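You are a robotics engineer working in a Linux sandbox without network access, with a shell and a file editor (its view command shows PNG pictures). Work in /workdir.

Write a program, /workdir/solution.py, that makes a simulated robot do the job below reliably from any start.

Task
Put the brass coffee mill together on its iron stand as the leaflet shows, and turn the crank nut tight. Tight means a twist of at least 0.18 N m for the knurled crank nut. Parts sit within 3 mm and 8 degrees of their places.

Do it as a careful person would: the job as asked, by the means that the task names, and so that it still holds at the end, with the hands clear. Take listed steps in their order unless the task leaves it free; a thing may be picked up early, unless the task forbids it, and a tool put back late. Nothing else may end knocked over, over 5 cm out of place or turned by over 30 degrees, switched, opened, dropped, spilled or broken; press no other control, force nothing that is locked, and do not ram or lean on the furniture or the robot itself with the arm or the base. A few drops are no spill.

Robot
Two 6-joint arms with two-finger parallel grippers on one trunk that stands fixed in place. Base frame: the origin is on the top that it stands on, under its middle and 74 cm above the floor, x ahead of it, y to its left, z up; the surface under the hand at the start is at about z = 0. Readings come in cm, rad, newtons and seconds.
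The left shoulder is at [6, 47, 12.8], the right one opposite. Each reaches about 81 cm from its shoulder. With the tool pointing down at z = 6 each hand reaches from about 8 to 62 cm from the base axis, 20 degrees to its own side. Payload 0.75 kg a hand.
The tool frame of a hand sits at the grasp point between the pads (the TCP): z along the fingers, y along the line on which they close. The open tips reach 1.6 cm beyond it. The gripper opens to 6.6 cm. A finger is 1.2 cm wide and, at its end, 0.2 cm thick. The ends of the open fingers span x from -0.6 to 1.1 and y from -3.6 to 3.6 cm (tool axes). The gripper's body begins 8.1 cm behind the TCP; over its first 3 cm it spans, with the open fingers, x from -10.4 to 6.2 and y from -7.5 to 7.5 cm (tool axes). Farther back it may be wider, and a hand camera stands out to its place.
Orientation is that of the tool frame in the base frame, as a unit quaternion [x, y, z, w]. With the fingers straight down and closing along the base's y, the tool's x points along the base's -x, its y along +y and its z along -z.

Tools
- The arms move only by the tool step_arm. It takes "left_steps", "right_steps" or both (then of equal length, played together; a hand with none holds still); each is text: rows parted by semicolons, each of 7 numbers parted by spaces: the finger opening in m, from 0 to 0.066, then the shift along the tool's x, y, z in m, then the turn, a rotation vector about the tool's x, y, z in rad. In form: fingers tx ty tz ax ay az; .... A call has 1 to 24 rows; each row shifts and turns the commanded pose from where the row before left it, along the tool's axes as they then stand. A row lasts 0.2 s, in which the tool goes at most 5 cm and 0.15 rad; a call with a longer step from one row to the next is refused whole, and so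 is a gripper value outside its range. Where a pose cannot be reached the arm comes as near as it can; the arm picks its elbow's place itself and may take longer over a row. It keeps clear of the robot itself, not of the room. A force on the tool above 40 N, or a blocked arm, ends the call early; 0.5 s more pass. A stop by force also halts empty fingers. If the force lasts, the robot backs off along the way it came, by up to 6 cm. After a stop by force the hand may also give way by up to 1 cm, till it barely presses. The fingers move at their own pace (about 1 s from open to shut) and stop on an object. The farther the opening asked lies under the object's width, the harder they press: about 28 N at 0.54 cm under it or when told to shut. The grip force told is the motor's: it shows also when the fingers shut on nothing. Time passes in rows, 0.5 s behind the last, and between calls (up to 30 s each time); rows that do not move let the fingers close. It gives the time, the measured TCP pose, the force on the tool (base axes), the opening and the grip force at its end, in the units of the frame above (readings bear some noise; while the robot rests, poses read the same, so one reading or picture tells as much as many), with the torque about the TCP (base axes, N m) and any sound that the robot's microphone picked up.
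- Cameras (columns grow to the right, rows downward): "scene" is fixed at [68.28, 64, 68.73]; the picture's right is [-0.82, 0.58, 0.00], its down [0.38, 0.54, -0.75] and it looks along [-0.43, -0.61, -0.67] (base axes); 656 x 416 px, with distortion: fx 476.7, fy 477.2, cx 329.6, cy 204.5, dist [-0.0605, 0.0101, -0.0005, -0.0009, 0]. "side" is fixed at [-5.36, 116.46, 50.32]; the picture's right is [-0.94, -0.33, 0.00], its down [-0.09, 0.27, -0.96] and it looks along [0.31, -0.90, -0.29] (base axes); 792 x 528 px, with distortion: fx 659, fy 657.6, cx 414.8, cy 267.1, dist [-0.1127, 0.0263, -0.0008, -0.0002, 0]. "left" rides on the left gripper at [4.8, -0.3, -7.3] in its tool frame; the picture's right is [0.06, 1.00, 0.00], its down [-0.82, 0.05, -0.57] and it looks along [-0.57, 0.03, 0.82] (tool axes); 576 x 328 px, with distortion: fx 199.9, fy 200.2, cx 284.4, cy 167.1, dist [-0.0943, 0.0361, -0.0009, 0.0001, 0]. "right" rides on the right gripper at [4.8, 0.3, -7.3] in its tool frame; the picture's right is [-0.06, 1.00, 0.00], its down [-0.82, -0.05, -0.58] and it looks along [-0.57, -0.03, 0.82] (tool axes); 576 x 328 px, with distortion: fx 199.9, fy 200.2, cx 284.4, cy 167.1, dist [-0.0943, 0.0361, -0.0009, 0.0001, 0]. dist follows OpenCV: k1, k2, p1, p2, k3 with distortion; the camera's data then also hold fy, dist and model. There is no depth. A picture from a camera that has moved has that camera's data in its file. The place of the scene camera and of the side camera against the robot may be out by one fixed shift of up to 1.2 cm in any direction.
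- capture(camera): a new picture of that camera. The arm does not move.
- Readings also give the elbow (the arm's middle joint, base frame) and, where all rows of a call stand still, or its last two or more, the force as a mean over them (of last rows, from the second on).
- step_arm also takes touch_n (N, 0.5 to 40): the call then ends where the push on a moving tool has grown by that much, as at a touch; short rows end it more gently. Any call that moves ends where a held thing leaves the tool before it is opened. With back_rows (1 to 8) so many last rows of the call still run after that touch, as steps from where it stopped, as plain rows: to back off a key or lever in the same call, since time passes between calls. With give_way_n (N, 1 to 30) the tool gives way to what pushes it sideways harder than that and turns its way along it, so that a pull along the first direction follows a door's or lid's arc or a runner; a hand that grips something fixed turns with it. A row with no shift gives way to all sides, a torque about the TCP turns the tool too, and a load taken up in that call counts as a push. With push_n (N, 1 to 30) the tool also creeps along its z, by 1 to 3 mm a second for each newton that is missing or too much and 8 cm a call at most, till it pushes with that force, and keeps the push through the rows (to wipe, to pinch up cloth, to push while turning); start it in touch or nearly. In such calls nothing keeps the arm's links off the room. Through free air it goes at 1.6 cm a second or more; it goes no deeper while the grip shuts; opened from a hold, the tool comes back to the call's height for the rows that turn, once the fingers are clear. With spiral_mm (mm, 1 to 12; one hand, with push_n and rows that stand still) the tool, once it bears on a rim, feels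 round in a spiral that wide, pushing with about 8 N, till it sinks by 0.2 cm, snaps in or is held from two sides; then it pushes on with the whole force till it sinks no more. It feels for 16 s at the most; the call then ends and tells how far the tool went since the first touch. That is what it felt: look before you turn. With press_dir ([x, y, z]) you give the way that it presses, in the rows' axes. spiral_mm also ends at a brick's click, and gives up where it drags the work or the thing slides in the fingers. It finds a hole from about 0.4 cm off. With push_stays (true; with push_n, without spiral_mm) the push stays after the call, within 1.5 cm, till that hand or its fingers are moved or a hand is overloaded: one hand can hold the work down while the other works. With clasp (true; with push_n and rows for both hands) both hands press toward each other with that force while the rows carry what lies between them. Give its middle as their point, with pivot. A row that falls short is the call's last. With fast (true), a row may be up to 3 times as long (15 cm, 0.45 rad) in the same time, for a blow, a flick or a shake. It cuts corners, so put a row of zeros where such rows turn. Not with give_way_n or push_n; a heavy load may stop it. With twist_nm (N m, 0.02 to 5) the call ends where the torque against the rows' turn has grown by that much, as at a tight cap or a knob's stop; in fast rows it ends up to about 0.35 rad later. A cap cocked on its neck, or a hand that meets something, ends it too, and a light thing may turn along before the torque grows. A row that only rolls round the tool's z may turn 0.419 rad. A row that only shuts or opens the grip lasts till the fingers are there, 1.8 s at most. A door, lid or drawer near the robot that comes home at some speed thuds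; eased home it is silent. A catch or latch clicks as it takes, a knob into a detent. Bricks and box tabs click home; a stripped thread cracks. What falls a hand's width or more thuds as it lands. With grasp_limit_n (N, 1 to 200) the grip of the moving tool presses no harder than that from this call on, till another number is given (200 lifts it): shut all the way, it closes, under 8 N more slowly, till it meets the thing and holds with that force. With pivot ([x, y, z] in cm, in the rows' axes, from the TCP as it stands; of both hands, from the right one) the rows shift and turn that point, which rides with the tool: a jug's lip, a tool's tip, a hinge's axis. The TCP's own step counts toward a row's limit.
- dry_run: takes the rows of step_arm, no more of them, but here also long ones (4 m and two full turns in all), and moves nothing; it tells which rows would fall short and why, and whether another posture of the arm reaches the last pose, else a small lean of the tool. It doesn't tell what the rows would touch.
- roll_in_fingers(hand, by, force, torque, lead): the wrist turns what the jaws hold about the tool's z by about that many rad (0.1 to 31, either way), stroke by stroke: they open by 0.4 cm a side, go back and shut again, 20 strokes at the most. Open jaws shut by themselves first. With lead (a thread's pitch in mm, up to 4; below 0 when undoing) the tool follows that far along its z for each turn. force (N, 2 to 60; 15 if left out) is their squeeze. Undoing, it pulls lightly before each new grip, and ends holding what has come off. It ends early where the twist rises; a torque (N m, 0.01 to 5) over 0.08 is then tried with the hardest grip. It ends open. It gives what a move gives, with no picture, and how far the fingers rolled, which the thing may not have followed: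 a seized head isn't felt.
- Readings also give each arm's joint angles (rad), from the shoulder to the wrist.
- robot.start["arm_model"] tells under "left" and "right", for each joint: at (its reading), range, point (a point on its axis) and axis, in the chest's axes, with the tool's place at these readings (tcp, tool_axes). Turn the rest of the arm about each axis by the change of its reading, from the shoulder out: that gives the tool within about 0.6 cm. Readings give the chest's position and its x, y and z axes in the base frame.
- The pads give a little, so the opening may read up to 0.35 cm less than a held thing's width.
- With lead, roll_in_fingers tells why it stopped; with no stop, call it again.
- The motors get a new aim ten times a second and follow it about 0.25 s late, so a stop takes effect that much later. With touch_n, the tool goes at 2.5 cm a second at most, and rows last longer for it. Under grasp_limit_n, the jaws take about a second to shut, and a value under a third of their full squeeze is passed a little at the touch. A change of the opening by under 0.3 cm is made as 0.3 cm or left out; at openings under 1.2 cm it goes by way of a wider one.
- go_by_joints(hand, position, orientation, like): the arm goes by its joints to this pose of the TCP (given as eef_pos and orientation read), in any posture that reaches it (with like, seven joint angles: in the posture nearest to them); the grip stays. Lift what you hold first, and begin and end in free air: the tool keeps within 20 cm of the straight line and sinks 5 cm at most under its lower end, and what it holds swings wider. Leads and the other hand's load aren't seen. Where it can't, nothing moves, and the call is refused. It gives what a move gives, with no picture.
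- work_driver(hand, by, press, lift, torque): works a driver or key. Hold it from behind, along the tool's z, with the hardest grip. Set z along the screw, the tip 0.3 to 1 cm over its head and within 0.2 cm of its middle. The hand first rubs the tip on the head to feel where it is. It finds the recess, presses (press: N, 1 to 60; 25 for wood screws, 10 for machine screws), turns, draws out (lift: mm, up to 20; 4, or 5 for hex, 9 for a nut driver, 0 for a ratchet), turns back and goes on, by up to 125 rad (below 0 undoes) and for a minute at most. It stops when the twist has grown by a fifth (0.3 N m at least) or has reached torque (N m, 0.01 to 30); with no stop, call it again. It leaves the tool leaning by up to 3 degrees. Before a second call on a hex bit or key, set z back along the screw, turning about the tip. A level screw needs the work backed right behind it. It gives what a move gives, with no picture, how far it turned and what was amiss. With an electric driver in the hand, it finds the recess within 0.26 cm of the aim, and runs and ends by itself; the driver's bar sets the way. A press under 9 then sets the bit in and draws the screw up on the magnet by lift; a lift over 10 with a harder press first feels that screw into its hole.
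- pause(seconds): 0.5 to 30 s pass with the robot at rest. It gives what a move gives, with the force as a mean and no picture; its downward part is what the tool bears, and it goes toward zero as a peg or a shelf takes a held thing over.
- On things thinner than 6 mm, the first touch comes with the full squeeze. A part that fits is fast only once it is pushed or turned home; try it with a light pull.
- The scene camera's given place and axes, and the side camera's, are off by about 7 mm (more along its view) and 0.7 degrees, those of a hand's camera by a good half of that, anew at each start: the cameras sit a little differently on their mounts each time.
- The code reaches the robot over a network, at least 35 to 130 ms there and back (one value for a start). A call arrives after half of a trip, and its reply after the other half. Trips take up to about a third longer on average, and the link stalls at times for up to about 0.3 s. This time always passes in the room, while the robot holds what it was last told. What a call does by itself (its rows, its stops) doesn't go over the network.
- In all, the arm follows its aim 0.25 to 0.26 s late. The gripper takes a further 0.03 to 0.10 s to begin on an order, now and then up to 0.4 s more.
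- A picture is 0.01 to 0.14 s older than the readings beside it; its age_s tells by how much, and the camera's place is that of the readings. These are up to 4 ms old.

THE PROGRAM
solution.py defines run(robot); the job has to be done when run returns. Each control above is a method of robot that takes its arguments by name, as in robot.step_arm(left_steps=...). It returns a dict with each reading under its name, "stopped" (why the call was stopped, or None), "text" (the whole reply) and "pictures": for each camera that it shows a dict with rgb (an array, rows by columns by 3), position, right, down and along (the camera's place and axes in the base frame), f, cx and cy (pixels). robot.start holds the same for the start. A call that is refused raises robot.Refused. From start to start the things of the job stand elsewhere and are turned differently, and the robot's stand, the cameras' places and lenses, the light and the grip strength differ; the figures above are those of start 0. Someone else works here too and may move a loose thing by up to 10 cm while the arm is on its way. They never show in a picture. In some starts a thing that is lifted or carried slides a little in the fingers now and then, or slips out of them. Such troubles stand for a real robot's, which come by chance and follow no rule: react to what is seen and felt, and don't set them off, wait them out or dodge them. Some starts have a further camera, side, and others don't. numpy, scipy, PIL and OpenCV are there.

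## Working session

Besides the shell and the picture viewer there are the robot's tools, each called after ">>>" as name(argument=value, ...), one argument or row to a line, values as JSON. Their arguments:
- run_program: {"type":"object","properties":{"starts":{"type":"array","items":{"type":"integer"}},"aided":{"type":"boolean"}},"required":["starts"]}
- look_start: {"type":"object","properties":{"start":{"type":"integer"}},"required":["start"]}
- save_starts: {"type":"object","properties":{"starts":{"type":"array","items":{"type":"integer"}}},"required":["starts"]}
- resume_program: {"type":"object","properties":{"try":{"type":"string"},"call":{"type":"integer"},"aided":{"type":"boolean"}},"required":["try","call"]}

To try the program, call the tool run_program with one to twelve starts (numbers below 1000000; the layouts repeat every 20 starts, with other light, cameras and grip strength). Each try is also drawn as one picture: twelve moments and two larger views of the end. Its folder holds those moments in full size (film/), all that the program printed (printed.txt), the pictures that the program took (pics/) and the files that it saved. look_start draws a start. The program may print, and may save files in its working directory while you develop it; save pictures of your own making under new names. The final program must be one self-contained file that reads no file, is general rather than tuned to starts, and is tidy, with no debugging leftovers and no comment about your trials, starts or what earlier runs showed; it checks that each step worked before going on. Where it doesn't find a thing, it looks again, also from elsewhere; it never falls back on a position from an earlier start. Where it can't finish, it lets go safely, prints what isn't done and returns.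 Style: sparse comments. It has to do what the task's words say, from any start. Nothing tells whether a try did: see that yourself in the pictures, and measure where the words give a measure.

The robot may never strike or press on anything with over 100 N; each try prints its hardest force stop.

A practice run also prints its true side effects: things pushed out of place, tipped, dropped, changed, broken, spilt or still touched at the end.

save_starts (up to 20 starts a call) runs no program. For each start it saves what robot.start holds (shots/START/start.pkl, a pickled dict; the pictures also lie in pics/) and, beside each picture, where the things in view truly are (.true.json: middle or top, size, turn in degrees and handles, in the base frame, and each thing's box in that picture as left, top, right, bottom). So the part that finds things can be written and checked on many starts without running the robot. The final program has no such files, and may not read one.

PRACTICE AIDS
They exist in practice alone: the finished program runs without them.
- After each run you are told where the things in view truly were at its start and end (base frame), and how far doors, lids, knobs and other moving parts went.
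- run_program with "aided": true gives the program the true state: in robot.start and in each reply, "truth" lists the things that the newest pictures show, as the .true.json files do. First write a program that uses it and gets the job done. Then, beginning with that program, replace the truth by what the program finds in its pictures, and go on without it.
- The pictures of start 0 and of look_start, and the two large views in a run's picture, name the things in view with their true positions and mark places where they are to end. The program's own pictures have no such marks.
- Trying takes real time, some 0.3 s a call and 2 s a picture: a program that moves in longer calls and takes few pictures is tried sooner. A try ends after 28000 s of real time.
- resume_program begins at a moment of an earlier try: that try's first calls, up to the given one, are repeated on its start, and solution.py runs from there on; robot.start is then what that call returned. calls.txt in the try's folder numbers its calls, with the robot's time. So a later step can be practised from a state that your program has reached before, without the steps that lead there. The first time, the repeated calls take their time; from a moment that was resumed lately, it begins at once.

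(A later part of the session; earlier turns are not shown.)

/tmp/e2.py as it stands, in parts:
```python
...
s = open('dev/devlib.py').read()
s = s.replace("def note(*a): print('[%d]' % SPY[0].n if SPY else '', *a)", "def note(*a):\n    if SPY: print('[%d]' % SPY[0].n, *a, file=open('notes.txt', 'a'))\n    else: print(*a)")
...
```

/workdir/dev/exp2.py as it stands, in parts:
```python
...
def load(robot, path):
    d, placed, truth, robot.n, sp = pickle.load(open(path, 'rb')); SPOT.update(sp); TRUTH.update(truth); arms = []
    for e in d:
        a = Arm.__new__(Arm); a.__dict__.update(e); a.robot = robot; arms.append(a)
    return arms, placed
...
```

>>> run_program(
  starts=[120,121,122,125,126,128,130,133,135,139],
  aided=false,
)

```text
start 120: the program ran to its end; ended at 1142 s after 1165 calls; force stops 0; side effects: none; picture: runs/041_start120/film.png
truly, at the start (base frame, cm): iron mill stand middle [33.1, -0.6, 3.0], turned -84.0 degrees; brass grounds cup middle [35.4, 33.6, 3.1], turned -32.0 degrees; brass burr housing middle [29.0, 25.0, 2.5], turned -90.0 degrees; steel burr spindle middle [44.0, -11.0, 8.4], turned -90.0 degrees; steel ring burr middle [28.9, 10.0, 2.4], turned -45.0 degrees; engraved hopper barrel middle [45.2, -4.1, 4.7], turned -91.0 degrees; spoked spindle bearing middle [51.2, 29.8, 2.6], turned -41.0 degrees; domed mill cover middle [47.8, -26.8, 2.1], turned 29.0 degrees; brass mill crank middle [39.6, -19.8, 2.9], turned 76.0 degrees; knurled crank nut middle [44.1, 10.7, 2.1], turned -113.0 degrees; white prep board middle [37.0, 2.0, 1.3], turned -90.0 degrees; coffee mill leaflet middle [62.8, 2.0, 13.3], turned -90.0 degrees; oblong dish middle [36.0, -41.0, 1.0], turned -90.0 degrees
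truly, at the end (base frame, cm): iron mill stand middle [33.1, -0.6, 3.0], turned -84.0 degrees; brass grounds cup middle [33.1, -0.6, 5.0], turned -125.0 degrees; brass burr housing middle [33.1, -0.7, 7.9], turned -113.0 degrees; steel burr spindle middle [33.0, -0.6, 13.7], turned 51.0 degrees; steel ring burr middle [33.0, -0.7, 9.4], turned 6.0 degrees; engraved hopper barrel middle [33.0, -0.7, 12.7], turned -84.0 degrees; spoked spindle bearing middle [33.0, -0.6, 17.0], turned -83.0 degrees; domed mill cover middle [33.0, -0.5, 17.4], turned 58.0 degrees; brass mill crank middle [29.8, 1.2, 20.2], turned 151.0 degrees; knurled crank nut middle [33.0, -0.5, 20.5], turned 151.0 degrees; oblong dish middle [36.0, -41.0, 1.0], turned -90.0 degrees; olive soap middle [44.0, -41.0, 1.4], turned -90.0 degrees
The mill is put together and its nut is tight.

start 121: the program ran to its end; ended at 1096 s after 1002 calls; force stops 0; side effects: none; picture: runs/041_start121/film.png
truly, at the start (base frame, cm): iron mill stand middle [34.0, 2.0, 3.0], turned -90.0 degrees; brass grounds cup middle [25.5, 13.5, 3.6], turned 100.0 degrees; brass burr housing middle [29.0, 25.0, 2.5], turned -90.0 degrees; steel burr spindle middle [44.0, -11.0, 8.4], turned -90.0 degrees; steel ring burr middle [20.2, 6.1, 1.8], turned -132.0 degrees; engraved hopper barrel middle [40.3, 20.2, 4.7], turned 79.0 degrees; spoked spindle bearing middle [47.5, 30.9, 2.6], turned -106.0 degrees; domed mill cover middle [37.4, -20.1, 2.1], turned 120.0 degrees; brass mill crank middle [48.2, -21.2, 2.9], turned 63.0 degrees; knurled crank nut middle [44.6, 11.6, 2.1], turned 179.0 degrees; white prep board middle [37.0, 2.0, 1.3], turned -90.0 degrees; coffee mill leaflet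 middle [62.8, 2.0, 13.3], turned -90.0 degrees; oblong dish middle [36.0, -41.0, 1.0], turned -90.0 degrees; olive soap middle [44.0, -41.0, 1.4], turned -90.0 degrees
truly, at the end (base frame, cm): iron mill stand middle [34.0, 2.0, 3.0], turned -90.0 degrees; brass grounds cup middle [34.1, 2.0, 5.0], turned 100.0 degrees; brass burr housing middle [34.0, 2.0, 7.9], turned -109.0 degrees; steel burr spindle middle [34.0, 2.0, 13.6], turned 50.0 degrees; steel ring burr middle [34.1, 2.1, 9.4], turned 161.0 degrees; engraved hopper barrel middle [34.1, 2.1, 12.7], turned 50.0 degrees; spoked spindle bearing middle [34.0, 2.0, 17.0], turned -159.0 degrees; domed mill cover middle [34.0, 2.1, 17.4], turned 104.0 degrees; brass mill crank middle [32.2, -1.1, 20.2], turned -119.0 degrees; knurled crank nut middle [34.0, 2.0, 20.5], turned 126.0 degrees; oblong dish middle [36.0, -41.0, 1.0], turned -90.0 degrees; olive soap middle [44.0, -41.0, 1.4], turned -90.0 degrees
The mill is put together and its nut is tight.

start 122: the program ran to its end; ended at 981 s after 879 calls; force stops 0; side effects: none; picture: runs/041_start122/film.png
truly, at the start (base frame, cm): iron mill stand middle [34.0, -8.0, 3.0], turned -90.0 degrees; brass grounds cup middle [34.1, 7.4, 3.6], turned -51.0 degrees; brass burr housing middle [29.0, 15.0, 2.5], turned -90.0 degrees; steel burr spindle middle [44.0, -21.0, 8.4], turned -90.0 degrees; steel ring burr middle [21.1, -1.4, 2.1], turned 142.0 degrees; engraved hopper barrel middle [46.7, 0.5, 4.7], turned -47.0 degrees; spoked spindle bearing middle [40.6, 23.2, 2.2], turned 6.0 degrees; domed mill cover middle [29.0, -31.0, 2.1], turned -90.0 degrees; brass mill crank middle [42.2, -28.4, 2.9], turned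 65.0 degrees; knurled crank nut middle [47.3, -6.0, 2.1], turned -174.0 degrees; white prep board middle [37.0, -8.0, 1.3], turned -90.0 degrees; coffee mill leaflet middle [62.8, -8.0, 13.3], turned -90.0 degrees; oblong dish middle [36.0, -51.0, 1.0], turned -90.0 degrees; olive soap middle [44.0, -51.0, 1.4], turned -90.0 degrees
truly, at the end (base frame, cm): iron mill stand middle [34.0, -8.0, 3.0], turned -90.0 degrees; brass grounds cup middle [34.0, -8.0, 5.0], turned -61.0 degrees; brass burr housing middle [33.9, -8.0, 7.9], turned -85.0 degrees; steel burr spindle middle [33.9, -8.0, 13.6], turned 53.0 degrees; steel ring burr middle [34.0, -7.9, 9.4], turned 73.0 degrees; engraved hopper barrel middle [34.0, -8.0, 12.7], turned -48.0 degrees; spoked spindle bearing middle [33.9, -8.0, 17.0], turned -114.0 degrees; domed mill cover middle [33.9, -8.0, 17.5], turned -77.0 degrees; brass mill crank middle [30.7, -6.4, 20.2], turned 154.0 degrees; knurled crank nut middle [33.9, -8.0, 20.5], turned 52.0 degrees; oblong dish middle [36.0, -51.0, 1.0], turned -90.0 degrees; olive soap middle [44.0, -51.0, 1.4], turned -90.0 degrees; white prep board middle [37.0, -8.0, 1.3], turned -90.0 degrees
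Setback: the ring has fallen
The mill is put together and its nut is tight.

start 125: the program ran to its end; ended at 960 s after 925 calls; force stops 0; side effects: none; picture: runs/041_start125/film.png
truly, at the start (base frame, cm): iron mill stand middle [29.0, -3.0, 3.0], turned -90.0 degrees; brass grounds cup middle [25.1, 13.2, 3.6], turned -177.0 degrees; brass burr housing middle [14.7, 15.9, 1.5], turned -84.0 degrees; steel burr spindle middle [39.0, -16.0, 8.4], turned -90.0 degrees; steel ring burr middle [17.7, 1.8, 2.4], turned 51.0 degrees; engraved hopper barrel middle [41.9, -4.6, 4.7], turned 13.0 degrees; spoked spindle bearing middle [42.3, 24.8, 2.6], turned -69.0 degrees; domed mill cover middle [42.9, -32.3, 2.1], turned 57.0 degrees; brass mill crank middle [35.9, -23.4, 2.9], turned 38.0 degrees; knurled crank nut middle [43.5, 4.5, 2.1], turned -2.0 degrees; white prep board middle [32.0, -3.0, 1.3], turned -90.0 degrees; coffee mill leaflet middle [57.8, -3.0, 13.3], turned -90.0 degrees; oblong dish middle [31.0, -46.0, 1.0], turned -90.0 degrees; olive soap middle [39.0, -46.0, 1.4], turned -90.0 degrees
truly, at the end (base frame, cm): iron mill stand middle [29.0, -3.0, 3.0], turned -90.0 degrees; brass grounds cup middle [29.1, -3.0, 5.0], turned 175.0 degrees; brass burr housing middle [29.0, -3.0, 7.9], turned -100.0 degrees; steel burr spindle middle [28.9, -2.9, 13.6], turned 76.0 degrees; steel ring burr middle [29.0, -2.9, 9.4], turned 48.0 degrees; engraved hopper barrel middle [28.9, -2.9, 12.7], turned 16.0 degrees; spoked spindle bearing middle [28.9, -3.0, 17.0], turned -92.0 degrees; domed mill cover middle [29.0, -3.0, 17.4], turned 97.0 degrees; brass mill crank middle [25.3, -2.7, 20.2], turned 177.0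 degrees; knurled crank nut middle [28.9, -2.9, 20.5], turned -61.0 degrees; oblong dish middle [31.0, -46.0, 1.0], turned -90.0 degrees; olive soap middle [39.0, -46.0, 1.4], turned -90.0 degrees; white prep board middle [32.0, -3.0, 1.3], turned -90.0 degrees
The mill is put together and its nut is tight.

start 126: the program ran to its end; ended at 1078 s after 894 calls; force stops 0; side effects: none; picture: runs/041_start126/film.png
truly, at the start (base frame, cm): iron mill stand middle [22.7, -0.7, 3.0], turned 93.0 degrees; brass grounds cup middle [15.9, 12.2, 3.6], turned -114.0 degrees; brass burr housing middle [19.0, 20.0, 2.5], turned -90.0 degrees; steel burr spindle middle [34.0, -16.0, 8.4], turned -90.0 degrees; steel ring burr middle [10.0, -5.3, 1.8], turned -30.0 degrees; engraved hopper barrel middle [35.2, 6.5, 4.7], turned 168.0 degrees; spoked spindle bearing middle [38.0, 28.3, 2.1], turned -28.0 degrees; domed mill cover middle [22.7, -24.4, 2.1], turned -179.0 degrees; brass mill crank middle [36.6, -3.3, 2.9], turned -176.0 degrees; knurled crank nut middle [25.5, -12.4, 2.1], turned 8.0 degrees; white prep board middle [27.0, -3.0, 1.3], turned -90.0 degrees; coffee mill leaflet middle [52.8, -3.0, 13.3], turned -90.0 degrees
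truly, at the end (base frame, cm): iron mill stand middle [22.7, -0.7, 3.0], turned 93.0 degrees; brass grounds cup middle [22.8, -0.7, 5.0], turned -124.0 degrees; brass burr housing middle [22.8, -0.7, 7.9], turned -107.0 degrees; steel burr spindle middle [22.8, -0.7, 13.7], turned -116.0 degrees; steel ring burr middle [22.8, -0.7, 9.4], turned -92.0 degrees; engraved hopper barrel middle [22.7, -0.7, 12.7], turned 147.0 degrees; spoked spindle bearing middle [22.8, -0.7, 17.0], turned -137.0 degrees; domed mill cover middle [22.8, -0.6, 17.4], turned -157.0 degrees; brass mill crank middle [19.3, 0.3, 20.2], turned 164.0 degrees; knurled crank nut middle [22.7, -0.7, 20.5], turned 164.0 degrees; oblong dish middle [26.0, -46.0, 1.0], turned -90.0 degrees; olive soap middle [34.0, -46.0, 1.4], turned -90.0 degrees; checked napkin middle [52.3, -45.9, 2.9], its own corners [[54.6, -46.9, 0.1], [50.4, -58.5, 0.1], [56.9, -48.1, 0.8], [51.5, -32.6, 0.1]], 17% lying open; white prep board middle [27.0, -3.0, 1.3], turned -90.0 degrees
Setback: the nut has fallen
The mill is put together and its nut is tight.

start 128: the program ran to its end; ended at 961 s after 900 calls; force stops 0; side effects: none; picture: runs/041_start128/film.png
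truly, at the start (base frame, cm): iron mill stand middle [34.0, -8.0, 3.0], turned -90.0 degrees; brass grounds cup middle [33.5, 6.1, 3.6], turned -76.0 degrees; brass burr housing middle [26.2, 10.5, 2.5], turned 93.0 degrees; steel burr spindle middle [44.0, -21.0, 8.4], turned -90.0 degrees; steel ring burr middle [23.1, -12.6, 2.4], turned -61.0 degrees; engraved hopper barrel middle [45.1, 9.2, 4.7], turned 85.0 degrees; spoked spindle bearing middle [39.0, 22.9, 2.3], turned 139.0 degrees; domed mill cover middle [29.0, -31.0, 2.1], turned -90.0 degrees; brass mill crank middle [46.5, -30.4, 2.9], turned 20.0 degrees; knurled crank nut middle [45.4, -11.1, 2.1], turned -17.0 degrees; white prep board middle [37.0, -8.0, 1.3], turned -90.0 degrees; coffee mill leaflet middle [62.8, -8.0, 13.3], turned -90.0 degrees; oblong dish middle [36.0, -51.0, 1.0], turned -90.0 degrees; olive soap middle [44.0, -51.0, 1.4], turned -90.0 degrees
truly, at the end (base frame, cm): iron mill stand middle [34.0, -8.0, 3.0], turned -90.0 degrees; brass grounds cup middle [34.0, -8.0, 5.0], turned -91.0 degrees; brass burr housing middle [33.9, -8.0, 7.9], turned 66.0 degrees; steel burr spindle middle [33.9, -8.0, 13.6], turned -30.0 degrees; steel ring burr middle [33.9, -7.9, 9.4], turned -59.0 degrees; engraved hopper barrel middle [34.0, -7.9, 12.7], turned 40.0 degrees; spoked spindle bearing middle [33.9, -8.0, 17.0], turned 2.0 degrees; domed mill cover middle [33.9, -8.0, 17.4], turned -76.0 degrees; brass mill crank middle [30.5, -6.8, 20.2], turned 161.0 degrees; knurled crank nut middle [33.9, -8.0, 20.5], turned -103.0 degrees; oblong dish middle [36.0, -51.0, 1.0], turned -90.0 degrees; olive soap middle [44.0, -51.0, 1.4], turned -90.0 degrees; white prep board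 middle [37.0, -8.0, 1.3], turned -90.0 degrees
Setback: the housing has fallen
The mill is put together and its nut is tight.

start 130: the program ran to its end; ended at 915 s after 831 calls; force stops 0; side effects: none; picture: runs/041_start130/film.png
truly, at the start (base frame, cm): iron mill stand middle [24.0, -8.0, 3.0], turned -90.0 degrees; brass grounds cup middle [20.8, 5.3, 3.6], turned -76.0 degrees; brass burr housing middle [19.0, 15.0, 2.5], turned -90.0 degrees; steel burr spindle middle [34.0, -21.0, 8.4], turned -90.0 degrees; steel ring burr middle [11.1, -9.6, 2.1], turned 102.0 degrees; engraved hopper barrel middle [30.7, 4.6, 4.7], turned 134.0 degrees; spoked spindle bearing middle [39.7, 18.6, 2.6], turned -36.0 degrees; domed mill cover middle [19.0, -31.0, 2.1], turned -90.0 degrees; brass mill crank middle [27.1, -21.1, 2.9], turned -42.0 degrees; knurled crank nut middle [24.8, -29.3, 2.1], turned 93.0 degrees; coffee mill leaflet middle [53.1, -9.4, 13.3], turned -89.0 degrees; white prep board middle [27.0, -8.0, 1.3], turned -90.0 degrees; olive soap middle [34.0, -51.0, 1.4], turned -90.0 degrees; oblong dish middle [26.0, -51.0, 1.0], turned -90.0 degrees; checked napkin middle [52.3, -50.9, 2.9], its own corners [[54.6, -51.9, 0.1], [50.4, -63.5, 0.1], [56.9, -53.1, 0.8], [51.5, -37.6, 0.1]], 17% lying open
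truly, at the end (base frame, cm): iron mill stand middle [24.0, -8.0, 3.0], turned -90.0 degrees; brass grounds cup middle [24.0, -7.9, 5.0], turned -93.0 degrees; brass burr housing middle [24.1, -7.8, 7.9], turned -94.0 degrees; steel burr spindle middle [24.0, -7.8, 13.7], turned 149.0 degrees; steel ring burr middle [24.1, -7.8, 9.4], turned -178.0 degrees; engraved hopper barrel middle [24.1, -7.8, 12.7], turned 120.0 degrees; spoked spindle bearing middle [24.0, -7.8, 17.0], turned -79.0 degrees; domed mill cover middle [24.0, -7.7, 17.4], turned -56.0 degrees; brass mill crank middle [20.6, -6.6, 20.2], turned 161.0 degrees; knurled crank nut middle [24.0, -7.8, 20.5], turned 119.0 degrees; oblong dish middle [26.0, -51.0, 1.0], turned -90.0 degrees; olive soap middle [34.0, -51.0, 1.4], turned -90.0 degrees; white prep board middle [27.0, -8.0, 1.3], turned -90.0 degrees; checked napkin middle [52.3, -50.9, 2.9], its own corners [[54.6, -51.9, 0.1], [50.4, -63.5, 0.1], [56.9, -53.1, 0.8], [51.5, -37.6, 0.1]], 17% lying open
Setback: the bearing has fallen
Setback: the cover has fallen
The mill is put together and its nut is tight.

start 133: the program ran to its end; ended at 1023 s after 965 calls; force stops 0; side effects: none; picture: runs/041_start133/film.png
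truly, at the start (base frame, cm): iron mill stand middle [34.0, -8.0, 3.0], turned -90.0 degrees; brass grounds cup middle [34.1, 5.9, 3.6], turned -36.0 degrees; brass burr housing middle [29.0, 15.0, 2.5], turned -90.0 degrees; steel burr spindle middle [44.0, -21.0, 8.4], turned -90.0 degrees; steel ring burr middle [20.6, -11.8, 1.9], turned 29.0 degrees; engraved hopper barrel middle [42.8, 6.5, 4.7], turned 178.0 degrees; spoked spindle bearing middle [47.3, 18.4, 2.6], turned -123.0 degrees; domed mill cover middle [31.2, -21.0, 2.1], turned -16.0 degrees; brass mill crank middle [42.6, -28.1, 2.9], turned -55.0 degrees; knurled crank nut middle [46.1, -0.9, 2.1], turned 168.0 degrees; white prep board middle [37.0, -8.0, 1.3], turned -90.0 degrees; coffee mill leaflet middle [62.8, -8.0, 13.3], turned -90.0 degrees; oblong dish middle [36.0, -51.0, 1.0], turned -90.0 degrees
truly, at the end (base frame, cm): iron mill stand middle [34.0, -8.0, 3.0], turned -90.0 degrees; brass grounds cup middle [34.0, -8.1, 5.0], turned -35.0 degrees; brass burr housing middle [34.1, -8.1, 7.9], turned -121.0 degrees; steel burr spindle middle [34.0, -8.1, 13.6], turned 64.0 degrees; steel ring burr middle [34.1, -8.1, 9.4], turned -55.0 degrees; engraved hopper barrel middle [34.0, -8.1, 12.7], turned -152.0 degrees; spoked spindle bearing middle [34.1, -8.2, 17.0], turned 170.0 degrees; domed mill cover middle [34.0, -8.2, 17.4], turned -4.0 degrees; brass mill crank middle [30.6, -7.2, 20.2], turned 165.0 degrees; knurled crank nut middle [34.0, -8.1, 20.5], turned 120.0 degrees; oblong dish middle [36.0, -51.0, 1.0], turned -90.0 degrees; olive soap middle [44.0, -51.0, 1.4], turned -90.0 degrees; white prep board middle [37.0, -8.0, 1.3], turned -90.0 degrees
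Setback: the bearing is not where it was
The mill is put together and its nut is tight.

start 135: the program ran to its end; ended at 936 s after 484 calls; force stops 43, the hardest at 52 N; side effects: none; picture: runs/041_start135/film.png
truly, at the start (base frame, cm): iron mill stand middle [34.5, -5.3, 3.0], turned -165.0 degrees; brass grounds cup middle [36.4, 29.8, 3.6], turned 0.0 degrees; brass burr housing middle [29.0, 25.0, 2.5], turned -90.0 degrees; steel burr spindle middle [44.0, -11.0, 8.4], turned -90.0 degrees; steel ring burr middle [20.1, -3.2, 1.8], turned -153.0 degrees; engraved hopper barrel middle [37.1, 21.9, 4.7], turned -176.0 degrees; spoked spindle bearing middle [46.2, 26.4, 2.6], turned 45.0 degrees; domed mill cover middle [33.4, -21.3, 2.1], turned -55.0 degrees; brass mill crank middle [50.1, -19.0, 2.9], turned 94.0 degrees; knurled crank nut middle [35.5, 12.1, 2.1], turned -24.0 degrees; white prep board middle [37.0, 2.0, 1.3], turned -90.0 degrees; coffee mill leaflet middle [63.3, 6.4, 13.3], turned -90.0 degrees; oblong dish middle [36.0, -41.0, 1.0], turned -90.0 degrees; olive soap middle [44.0, -41.0, 1.4], turned -90.0 degrees
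truly, at the end (base frame, cm): iron mill stand middle [31.9, -4.9, 3.0], turned -159.0 degrees; brass grounds cup middle [31.9, -5.0, 5.0], turned 1.0 degrees; brass burr housing middle [31.8, -5.0, 7.9], turned -84.0 degrees; steel burr spindle middle [37.3, -16.9, 2.1], turned -1.0 degrees; steel ring burr middle [18.9, -3.3, 2.0], turned -155.0 degrees; engraved hopper barrel middle [36.2, 21.4, 4.7], turned -178.0 degrees; spoked spindle bearing middle [45.4, 25.5, 2.6], turned 42.0 degrees; domed mill cover middle [31.1, -23.0, 2.1], turned -73.0 degrees; brass mill crank middle [47.6, -19.9, 2.9], turned 92.0 degrees; knurled crank nut middle [34.2, 11.6, 2.1], turned -26.0 degrees; oblong dish middle [36.0, -41.0, 1.0], turned -90.0 degrees; olive soap middle [44.0, -41.0, 1.4], turned -90.0 degrees
Setback: the spindle has fallen
Setback: the spindle is not where it was
Setback: the spindle is not where it was
Setback: the spindle is not where it was
Setback: the spindle is not where it was
Setback: the spindle is not where it was
Setback: the spindle is out of reach
Setback: the spindle is not where it was
Setback: the spindle is out of reach
Setback: the spindle is not where it was
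Giving up: the spindle is not where it was
Not done: put on the spindle, put on the ring, put on the barrel, put on the bearing, put on the cover, put on the crank, put on the nut, tighten the nut

start 139: the program ran to its end; ended at 1681 s after 1583 calls; force stops 0; side effects: none; picture: runs/041_start139/film.png
truly, at the start (base frame, cm): iron mill stand middle [28.2, 5.0, 3.0], turned 169.0 degrees; brass grounds cup middle [15.4, 23.4, 3.1], turned 31.0 degrees; brass burr housing middle [26.0, 39.0, 1.9], turned 91.0 degrees; steel burr spindle middle [39.0, -6.0, 8.4], turned -90.0 degrees; steel ring burr middle [15.8, 4.5, 2.0], turned -47.0 degrees; engraved hopper barrel middle [41.0, 4.4, 4.7], turned 98.0 degrees; spoked spindle bearing middle [41.9, 39.3, 1.7], turned 87.0 degrees; domed mill cover middle [48.1, -20.3, 1.7], turned 156.0 degrees; brass mill crank middle [32.4, -10.1, 2.9], turned -177.0 degrees; knurled crank nut middle [43.0, 18.7, 2.1], turned 143.0 degrees; olive soap middle [39.0, -36.0, 1.4], turned -90.0 degrees; oblong dish middle [31.0, -36.0, 1.0], turned -90.0 degrees; checked napkin middle [57.3, -35.9, 2.9], its own corners [[59.7, -36.9, 0.1], [55.4, -48.5, 0.1], [61.9, -38.1, 0.8], [56.5, -22.6, 0.1]], 17% lying open
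truly, at the end (base frame, cm): iron mill stand middle [28.6, 12.8, 3.0], turned 168.0 degrees; brass grounds cup middle [28.7, 12.8, 5.0], turned 113.0 degrees; brass burr housing middle [28.8, 12.8, 7.9], turned -37.0 degrees; steel burr spindle middle [28.8, 12.8, 13.6], turned -132.0 degrees; steel ring burr middle [28.8, 12.8, 9.4], turned 43.0 degrees; engraved hopper barrel middle [28.7, 12.9, 12.7], turned 103.0 degrees; spoked spindle bearing middle [28.8, 12.8, 17.0], turned 7.0 degrees; domed mill cover middle [28.8, 12.8, 17.4], turned -159.0 degrees; brass mill crank middle [26.9, 9.7, 20.2], turned -121.0 degrees; knurled crank nut middle [28.8, 12.8, 20.5], turned -164.0 degrees; oblong dish middle [31.0, -36.0, 1.0], turned -90.0 degrees; olive soap middle [39.0, -36.0, 1.4], turned -90.0 degrees; white prep board middle [32.0, 7.0, 1.3], turned -90.0 degrees; checked napkin middle [57.3, -35.9, 2.9], its own corners [[59.7, -36.9, 0.1], [55.4, -48.5, 0.1], [61.9, -38.1, 0.8], [56.5, -22.6, 0.1]], 17% lying open
Setback: the stand is not where it was
Setback: the crank is not where it was
Setback: the crank has fallen
Setback: the crank is not on its seat
Setback: the crank is not on its seat
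The mill is put together and its nut is tight.
```

View /workdir/runs/041_start135/film.png

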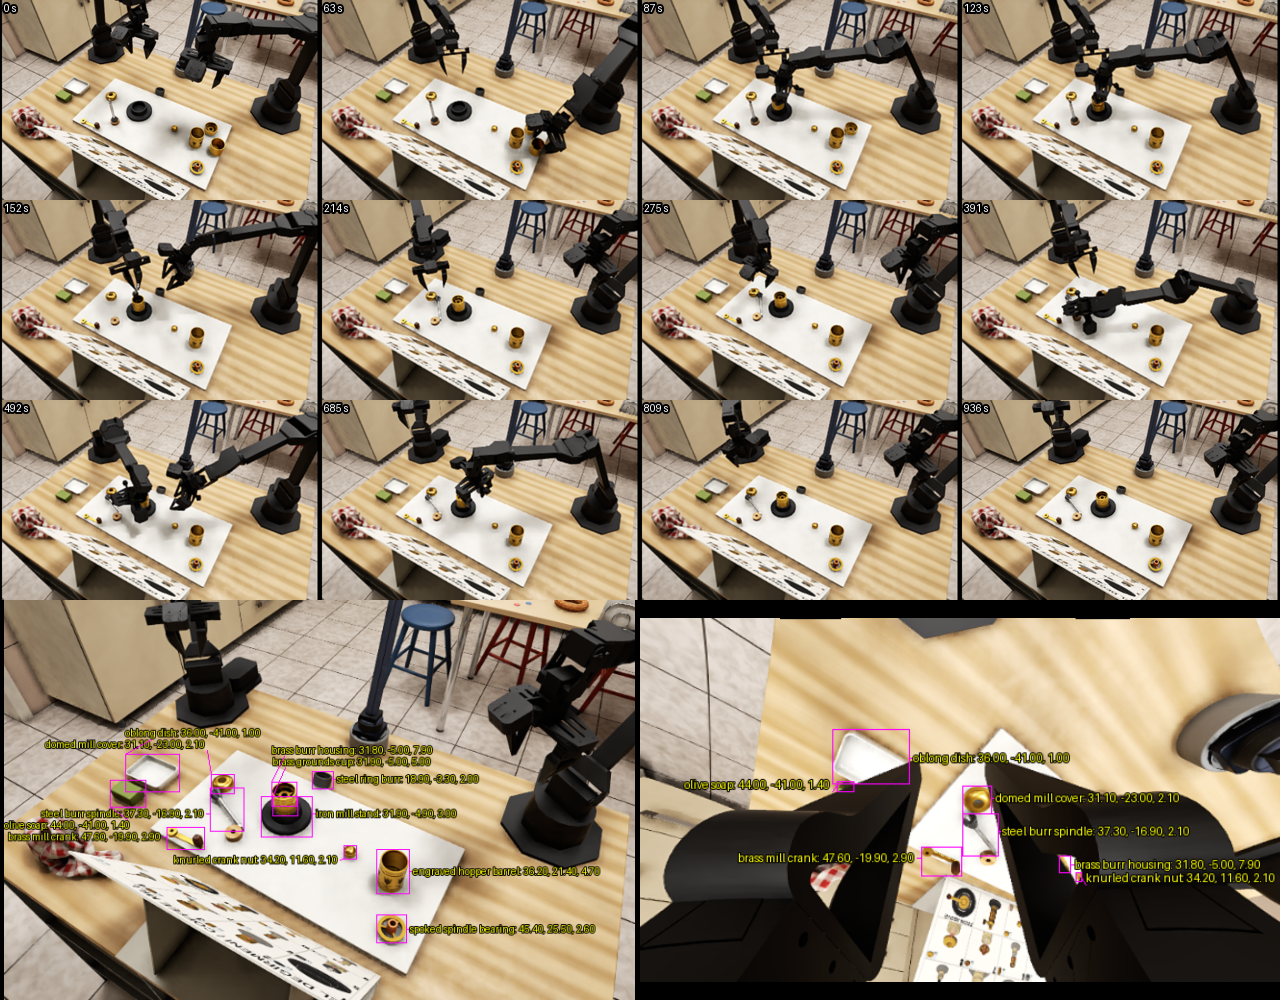

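```bash
cd /workdir && wc -l runs/041_start135/calls.txt && sed -n 125,215p runs/041_start135/calls.txt | cut -c1-210
```

```text
484 runs/041_start135/calls.txt
125 146.0 s capture
126 148.9 s step_arm
127 149.0 s capture
128 149.4 s capture
129 150.8 s step_arm
130 150.9 s capture
131 151.2 s capture
132 152.4 s step_arm
133 153.4 s step_arm
134 154.3 s step_arm
135 155.3 s step_arm
136 155.4 s capture
137 155.8 s capture
138 156.9 s step_arm
139 157.0 s capture
140 157.2 s capture
141 158.4 s step_arm
142 158.5 s capture
143 158.8 s capture
144 159.7 s step_arm
145 160.5 s step_arm
146 161.3 s step_arm
147 162.3 s step_arm
148 163.0 s step_arm
149 163.8 s step_arm
150 164.6 s step_arm
151 165.4 s step_arm
152 166.2 s step_arm
153 166.9 s step_arm
154 167.7 s step_arm
155 168.5 s step_arm
156 169.3 s step_arm
157 170.1 s step_arm
158 171.0 s step_arm
159 171.8 s step_arm
160 172.6 s step_arm
161 173.4 s step_arm
162 174.4 s step_arm
163 175.2 s step_arm
164 175.9 s step_arm
165 176.7 s step_arm
166 177.6 s step_arm
167 178.4 s step_arm
168 179.2 s step_arm
169 179.9 s step_arm
170 180.9 s step_arm
171 181.9 s step_arm
172 182.9 s step_arm
173 183.0 s capture
174 183.2 s capture
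175 184.8 s step_arm
176 184.8 s capture
177 185.1 s capture
178 186.9 s step_arm
179 188.2 s step_arm
180 188.3 s capture
181 188.7 s capture
182 189.6 s step_arm
183 191.1 s step_arm
184 193.2 s step_arm
185 193.4 s capture
186 193.7 s capture
187 197.9 s step_arm
188 200.7 s step_arm
189 200.7 s capture
190 207.4 s step_arm
191 207.5 s capture
192 213.9 s step_arm
193 214.0 s capture
194 217.5 s step_arm
195 217.5 s capture
196 223.0 s step_arm
197 223.1 s capture
198 230.0 s step_arm
199 235.7 s step_arm
200 237.2 s step_arm
201 237.3 s capture
202 238.9 s step_arm
203 240.0 s step_arm
204 241.0 s step_arm
205 241.1 s capture
206 242.0 s step_arm
207 243.4 s step_arm
208 245.6 s step_arm
209 245.7 s capture
210 256.1 s step_arm
211 257.5 s step_arm
212 259.3 s step_arm
213 259.4 s capture
214 266.1 s step_arm
215 266.1 s capture
```

```bash
cd /workdir && ls runs/041_start135/pics/*.png | xargs -n1 basename | awk -F_ '$1>=136' | tr '\n' ' '; cat dev/crops.py; python3 - <<'EOF'
import cv2, glob, numpy as np, os
fs = [f for f in sorted(glob.glob('runs/041_start135/pics/*.png')) if 142 <= int(os.path.basename(f)[:3]) <= 197]
ims = []
for f in fs:
    im = cv2.imread(f); cv2.putText(im, os.path.basename(f)[:-4], (5, 22), 0, 0.7, (0, 0, 255), 2); ims.append(im)
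ims = ims[:15]
while len(ims) % 3: ims.append(np.zeros_like(ims[0]))
cv2.imwrite('pics/s.png', np.vstack([np.hstack(ims[i:i+3]) for i in range(0, len(ims), 3)]))
EOF
```

```text
144_right.png 146_right.png 147_left.png 149_right.png 150_left.png 156_right.png 157_left.png 159_right.png 160_left.png 162_right.png 163_left.png 196_right.png 197_left.png 199_right.png 200_left.png 204_right.png 205_left.png 209_right.png 210_left.png 214_right.png 216_right.png 219_right.png 221_right.png 223_right.png 228_left.png 232_left.png 237_right.png 242_right.png 244_right.png 246_right.png 250_right.png 255_left.png 259_left.png 269_right.png 272_left.png 276_right.png 278_right.png 280_left.png 284_right.png 286_right.png 288_right.png 292_right.png 296_left.png 300_left.png 312_right.png 316_left.png 319_right.png 323_left.png 325_right.png 327_right.png 330_right.png 332_right.png 335_right.png 339_right.png 343_right.png 356_right.png 360_left.png 363_right.png 366_left.png 369_right.png 372_right.png 374_right.png 376_right.png 380_right.png 384_right.png 387_right.png 397_right.png 400_left.png 403_right.png 407_right.png 409_left.png 412_right.png 414_right.png 417_left.png 420_left.png 423_right.png 426_left.png 429_right.png 432_right.png 434_right.png 437_right.png 441_right.png 454_right.png 474_right.png 476_left.png 480_right.png 483_left.png 486_right.png 489_left.png 491_left.png 494_left.png 497_right.png 499_right.png 501_right.png 504_right.png 508_right.png 516_right.png import sys, cv2, numpy as np, glob
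run, cols, box = sys.argv[1], int(sys.argv[2]), [int(v) for v in sys.argv[3].split(',')]
ims = []
for n in sys.argv[4:]:
    f = glob.glob('runs/%s/pics/%s_*.png' % (run, n))[0]
    im = cv2.imread(f)[box[1]:box[3], box[0]:box[2]]
    s = (1500 // cols) / im.shape[1]
    im = cv2.resize(im, None, fx=s, fy=s, interpolation=cv2.INTER_CUBIC)
    cv2.putText(im, f.split('/')[-1][:-4], (3, 14), 0, 0.5, (0, 0, 255), 1)
    ims.append(im)
while len(ims) % cols: ims.append(ims[0] * 0)
cv2.imwrite('pics/s.png', np.vstack([np.hstack(ims[i:i + cols]) for i in range(0, len(ims), cols)]))
```

View /workdir/pics/s.png

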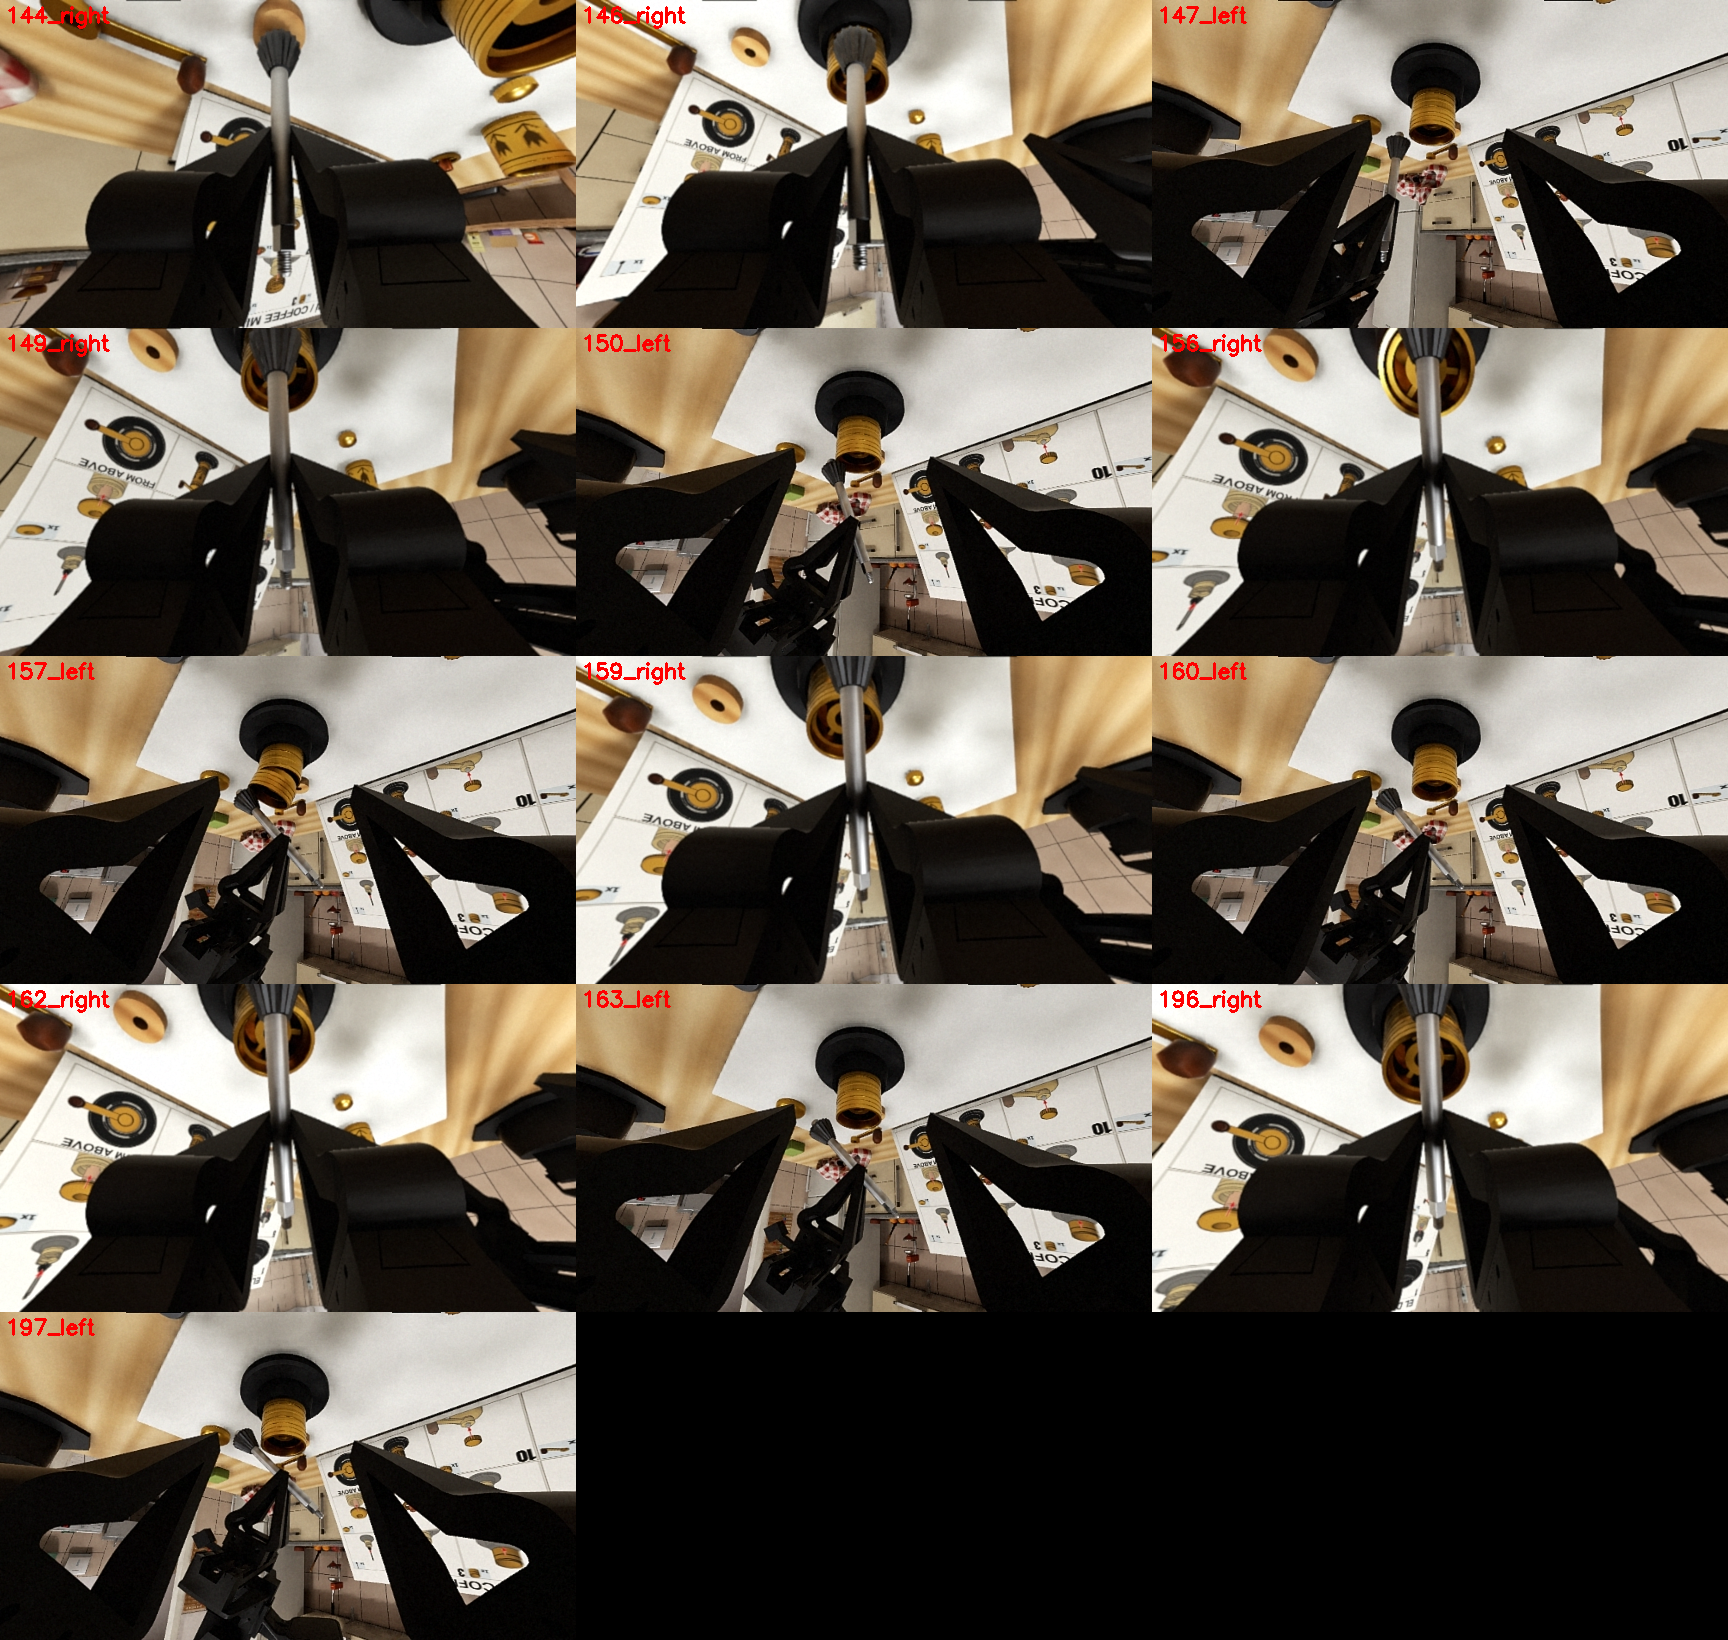

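```bash
cd /workdir && python3 - <<'EOF'
import cv2, glob, numpy as np, os
fs = [f for f in sorted(glob.glob('runs/041_start135/pics/*.png')) if 204 <= int(os.path.basename(f)[:3]) <= 292]
ims = []
for f in fs:
    im = cv2.resize(cv2.imread(f), None, fx=0.75, fy=0.75, interpolation=cv2.INTER_AREA); cv2.putText(im, os.path.basename(f)[:-4], (5, 18), 0, 0.6, (0, 0, 255), 2); ims.append(im)
ims = ims[:28]
while len(ims) % 4: ims.append(np.zeros_like(ims[0]))
cv2.imwrite('pics/s.png', np.vstack([np.hstack(ims[i:i+4]) for i in range(0, len(ims), 4)]))
EOF
python3 - <<'EOF'
import json, glob, os, numpy as np
np.set_printoptions(precision=2, suppress=True)
for f in sorted(glob.glob('/workdir/runs/041_start135/pics/*.json')):
    n = int(os.path.basename(f)[:3])
    if 236 <= n <= 292:
        d = json.load(open(f)); print(os.path.basename(f), np.array(d['position']), np.array(d['along']), np.array(d['right']))
print(d.keys())
EOF
```

```text
237_right.json [ 24.16 -24.49  21.82] [ 0.41  0.48 -0.77] [-0.73  0.68  0.03]
242_right.json [ 22.84 -13.07  21.98] [ 0.61  0.04 -0.79] [-0.07  1.    0.  ]
244_right.json [ 25.57 -24.3   13.46] [ 0.56  0.58 -0.6 ] [-0.69  0.72  0.05]
246_right.json [ 38.78 -24.23  13.06] [-0.61  0.58 -0.54] [-0.7  -0.71  0.03]
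250_right.json [ 25.35 -11.55  13.28] [ 0.57 -0.58 -0.58] [ 0.71  0.7  -0.01]
255_left.json [33.81 -6.86 15.89] [ 0.29 -0.43 -0.86] [-0.66  0.56 -0.5 ]
259_left.json [35.04 -8.49 12.17] [ 0.28 -0.43 -0.86] [-0.69  0.53 -0.49]
269_right.json [ 27.72 -33.7   21.98] [ 0.01  0.66 -0.75] [-1.    0.05  0.03]
272_left.json [36.67  8.71 22.63] [-0.13 -0.63 -0.77] [ 0.97 -0.23  0.02]
276_right.json [36.99 -9.7  20.97] [-0.17  0.62 -0.77] [-0.98 -0.21  0.05]
278_right.json [ 44.25 -18.22  29.12] [-0.03  0.64 -0.77] [-1.    0.01  0.05]
280_left.json [39.   17.57 21.31] [ 0.63  0.21 -0.75] [-0.29  0.96  0.02]
284_right.json [30.1  -4.8  29.22] [ 0.62  0.01 -0.79] [-0.05  1.   -0.02]
286_right.json [ 27.63 -26.5   13.54] [ 0.6   0.52 -0.61] [-0.63  0.78  0.04]
288_right.json [ 41.01 -27.02  12.94] [-0.56  0.61 -0.55] [-0.76 -0.65  0.05]
292_right.json [ 29.28 -13.47  13.6 ] [ 0.51 -0.65 -0.57] [ 0.78  0.63 -0.02]
dict_keys(['position', 'right', 'down', 'along', 'f', 'cx', 'cy', 'fy', 'dist', 'model', 'age_s'])
```

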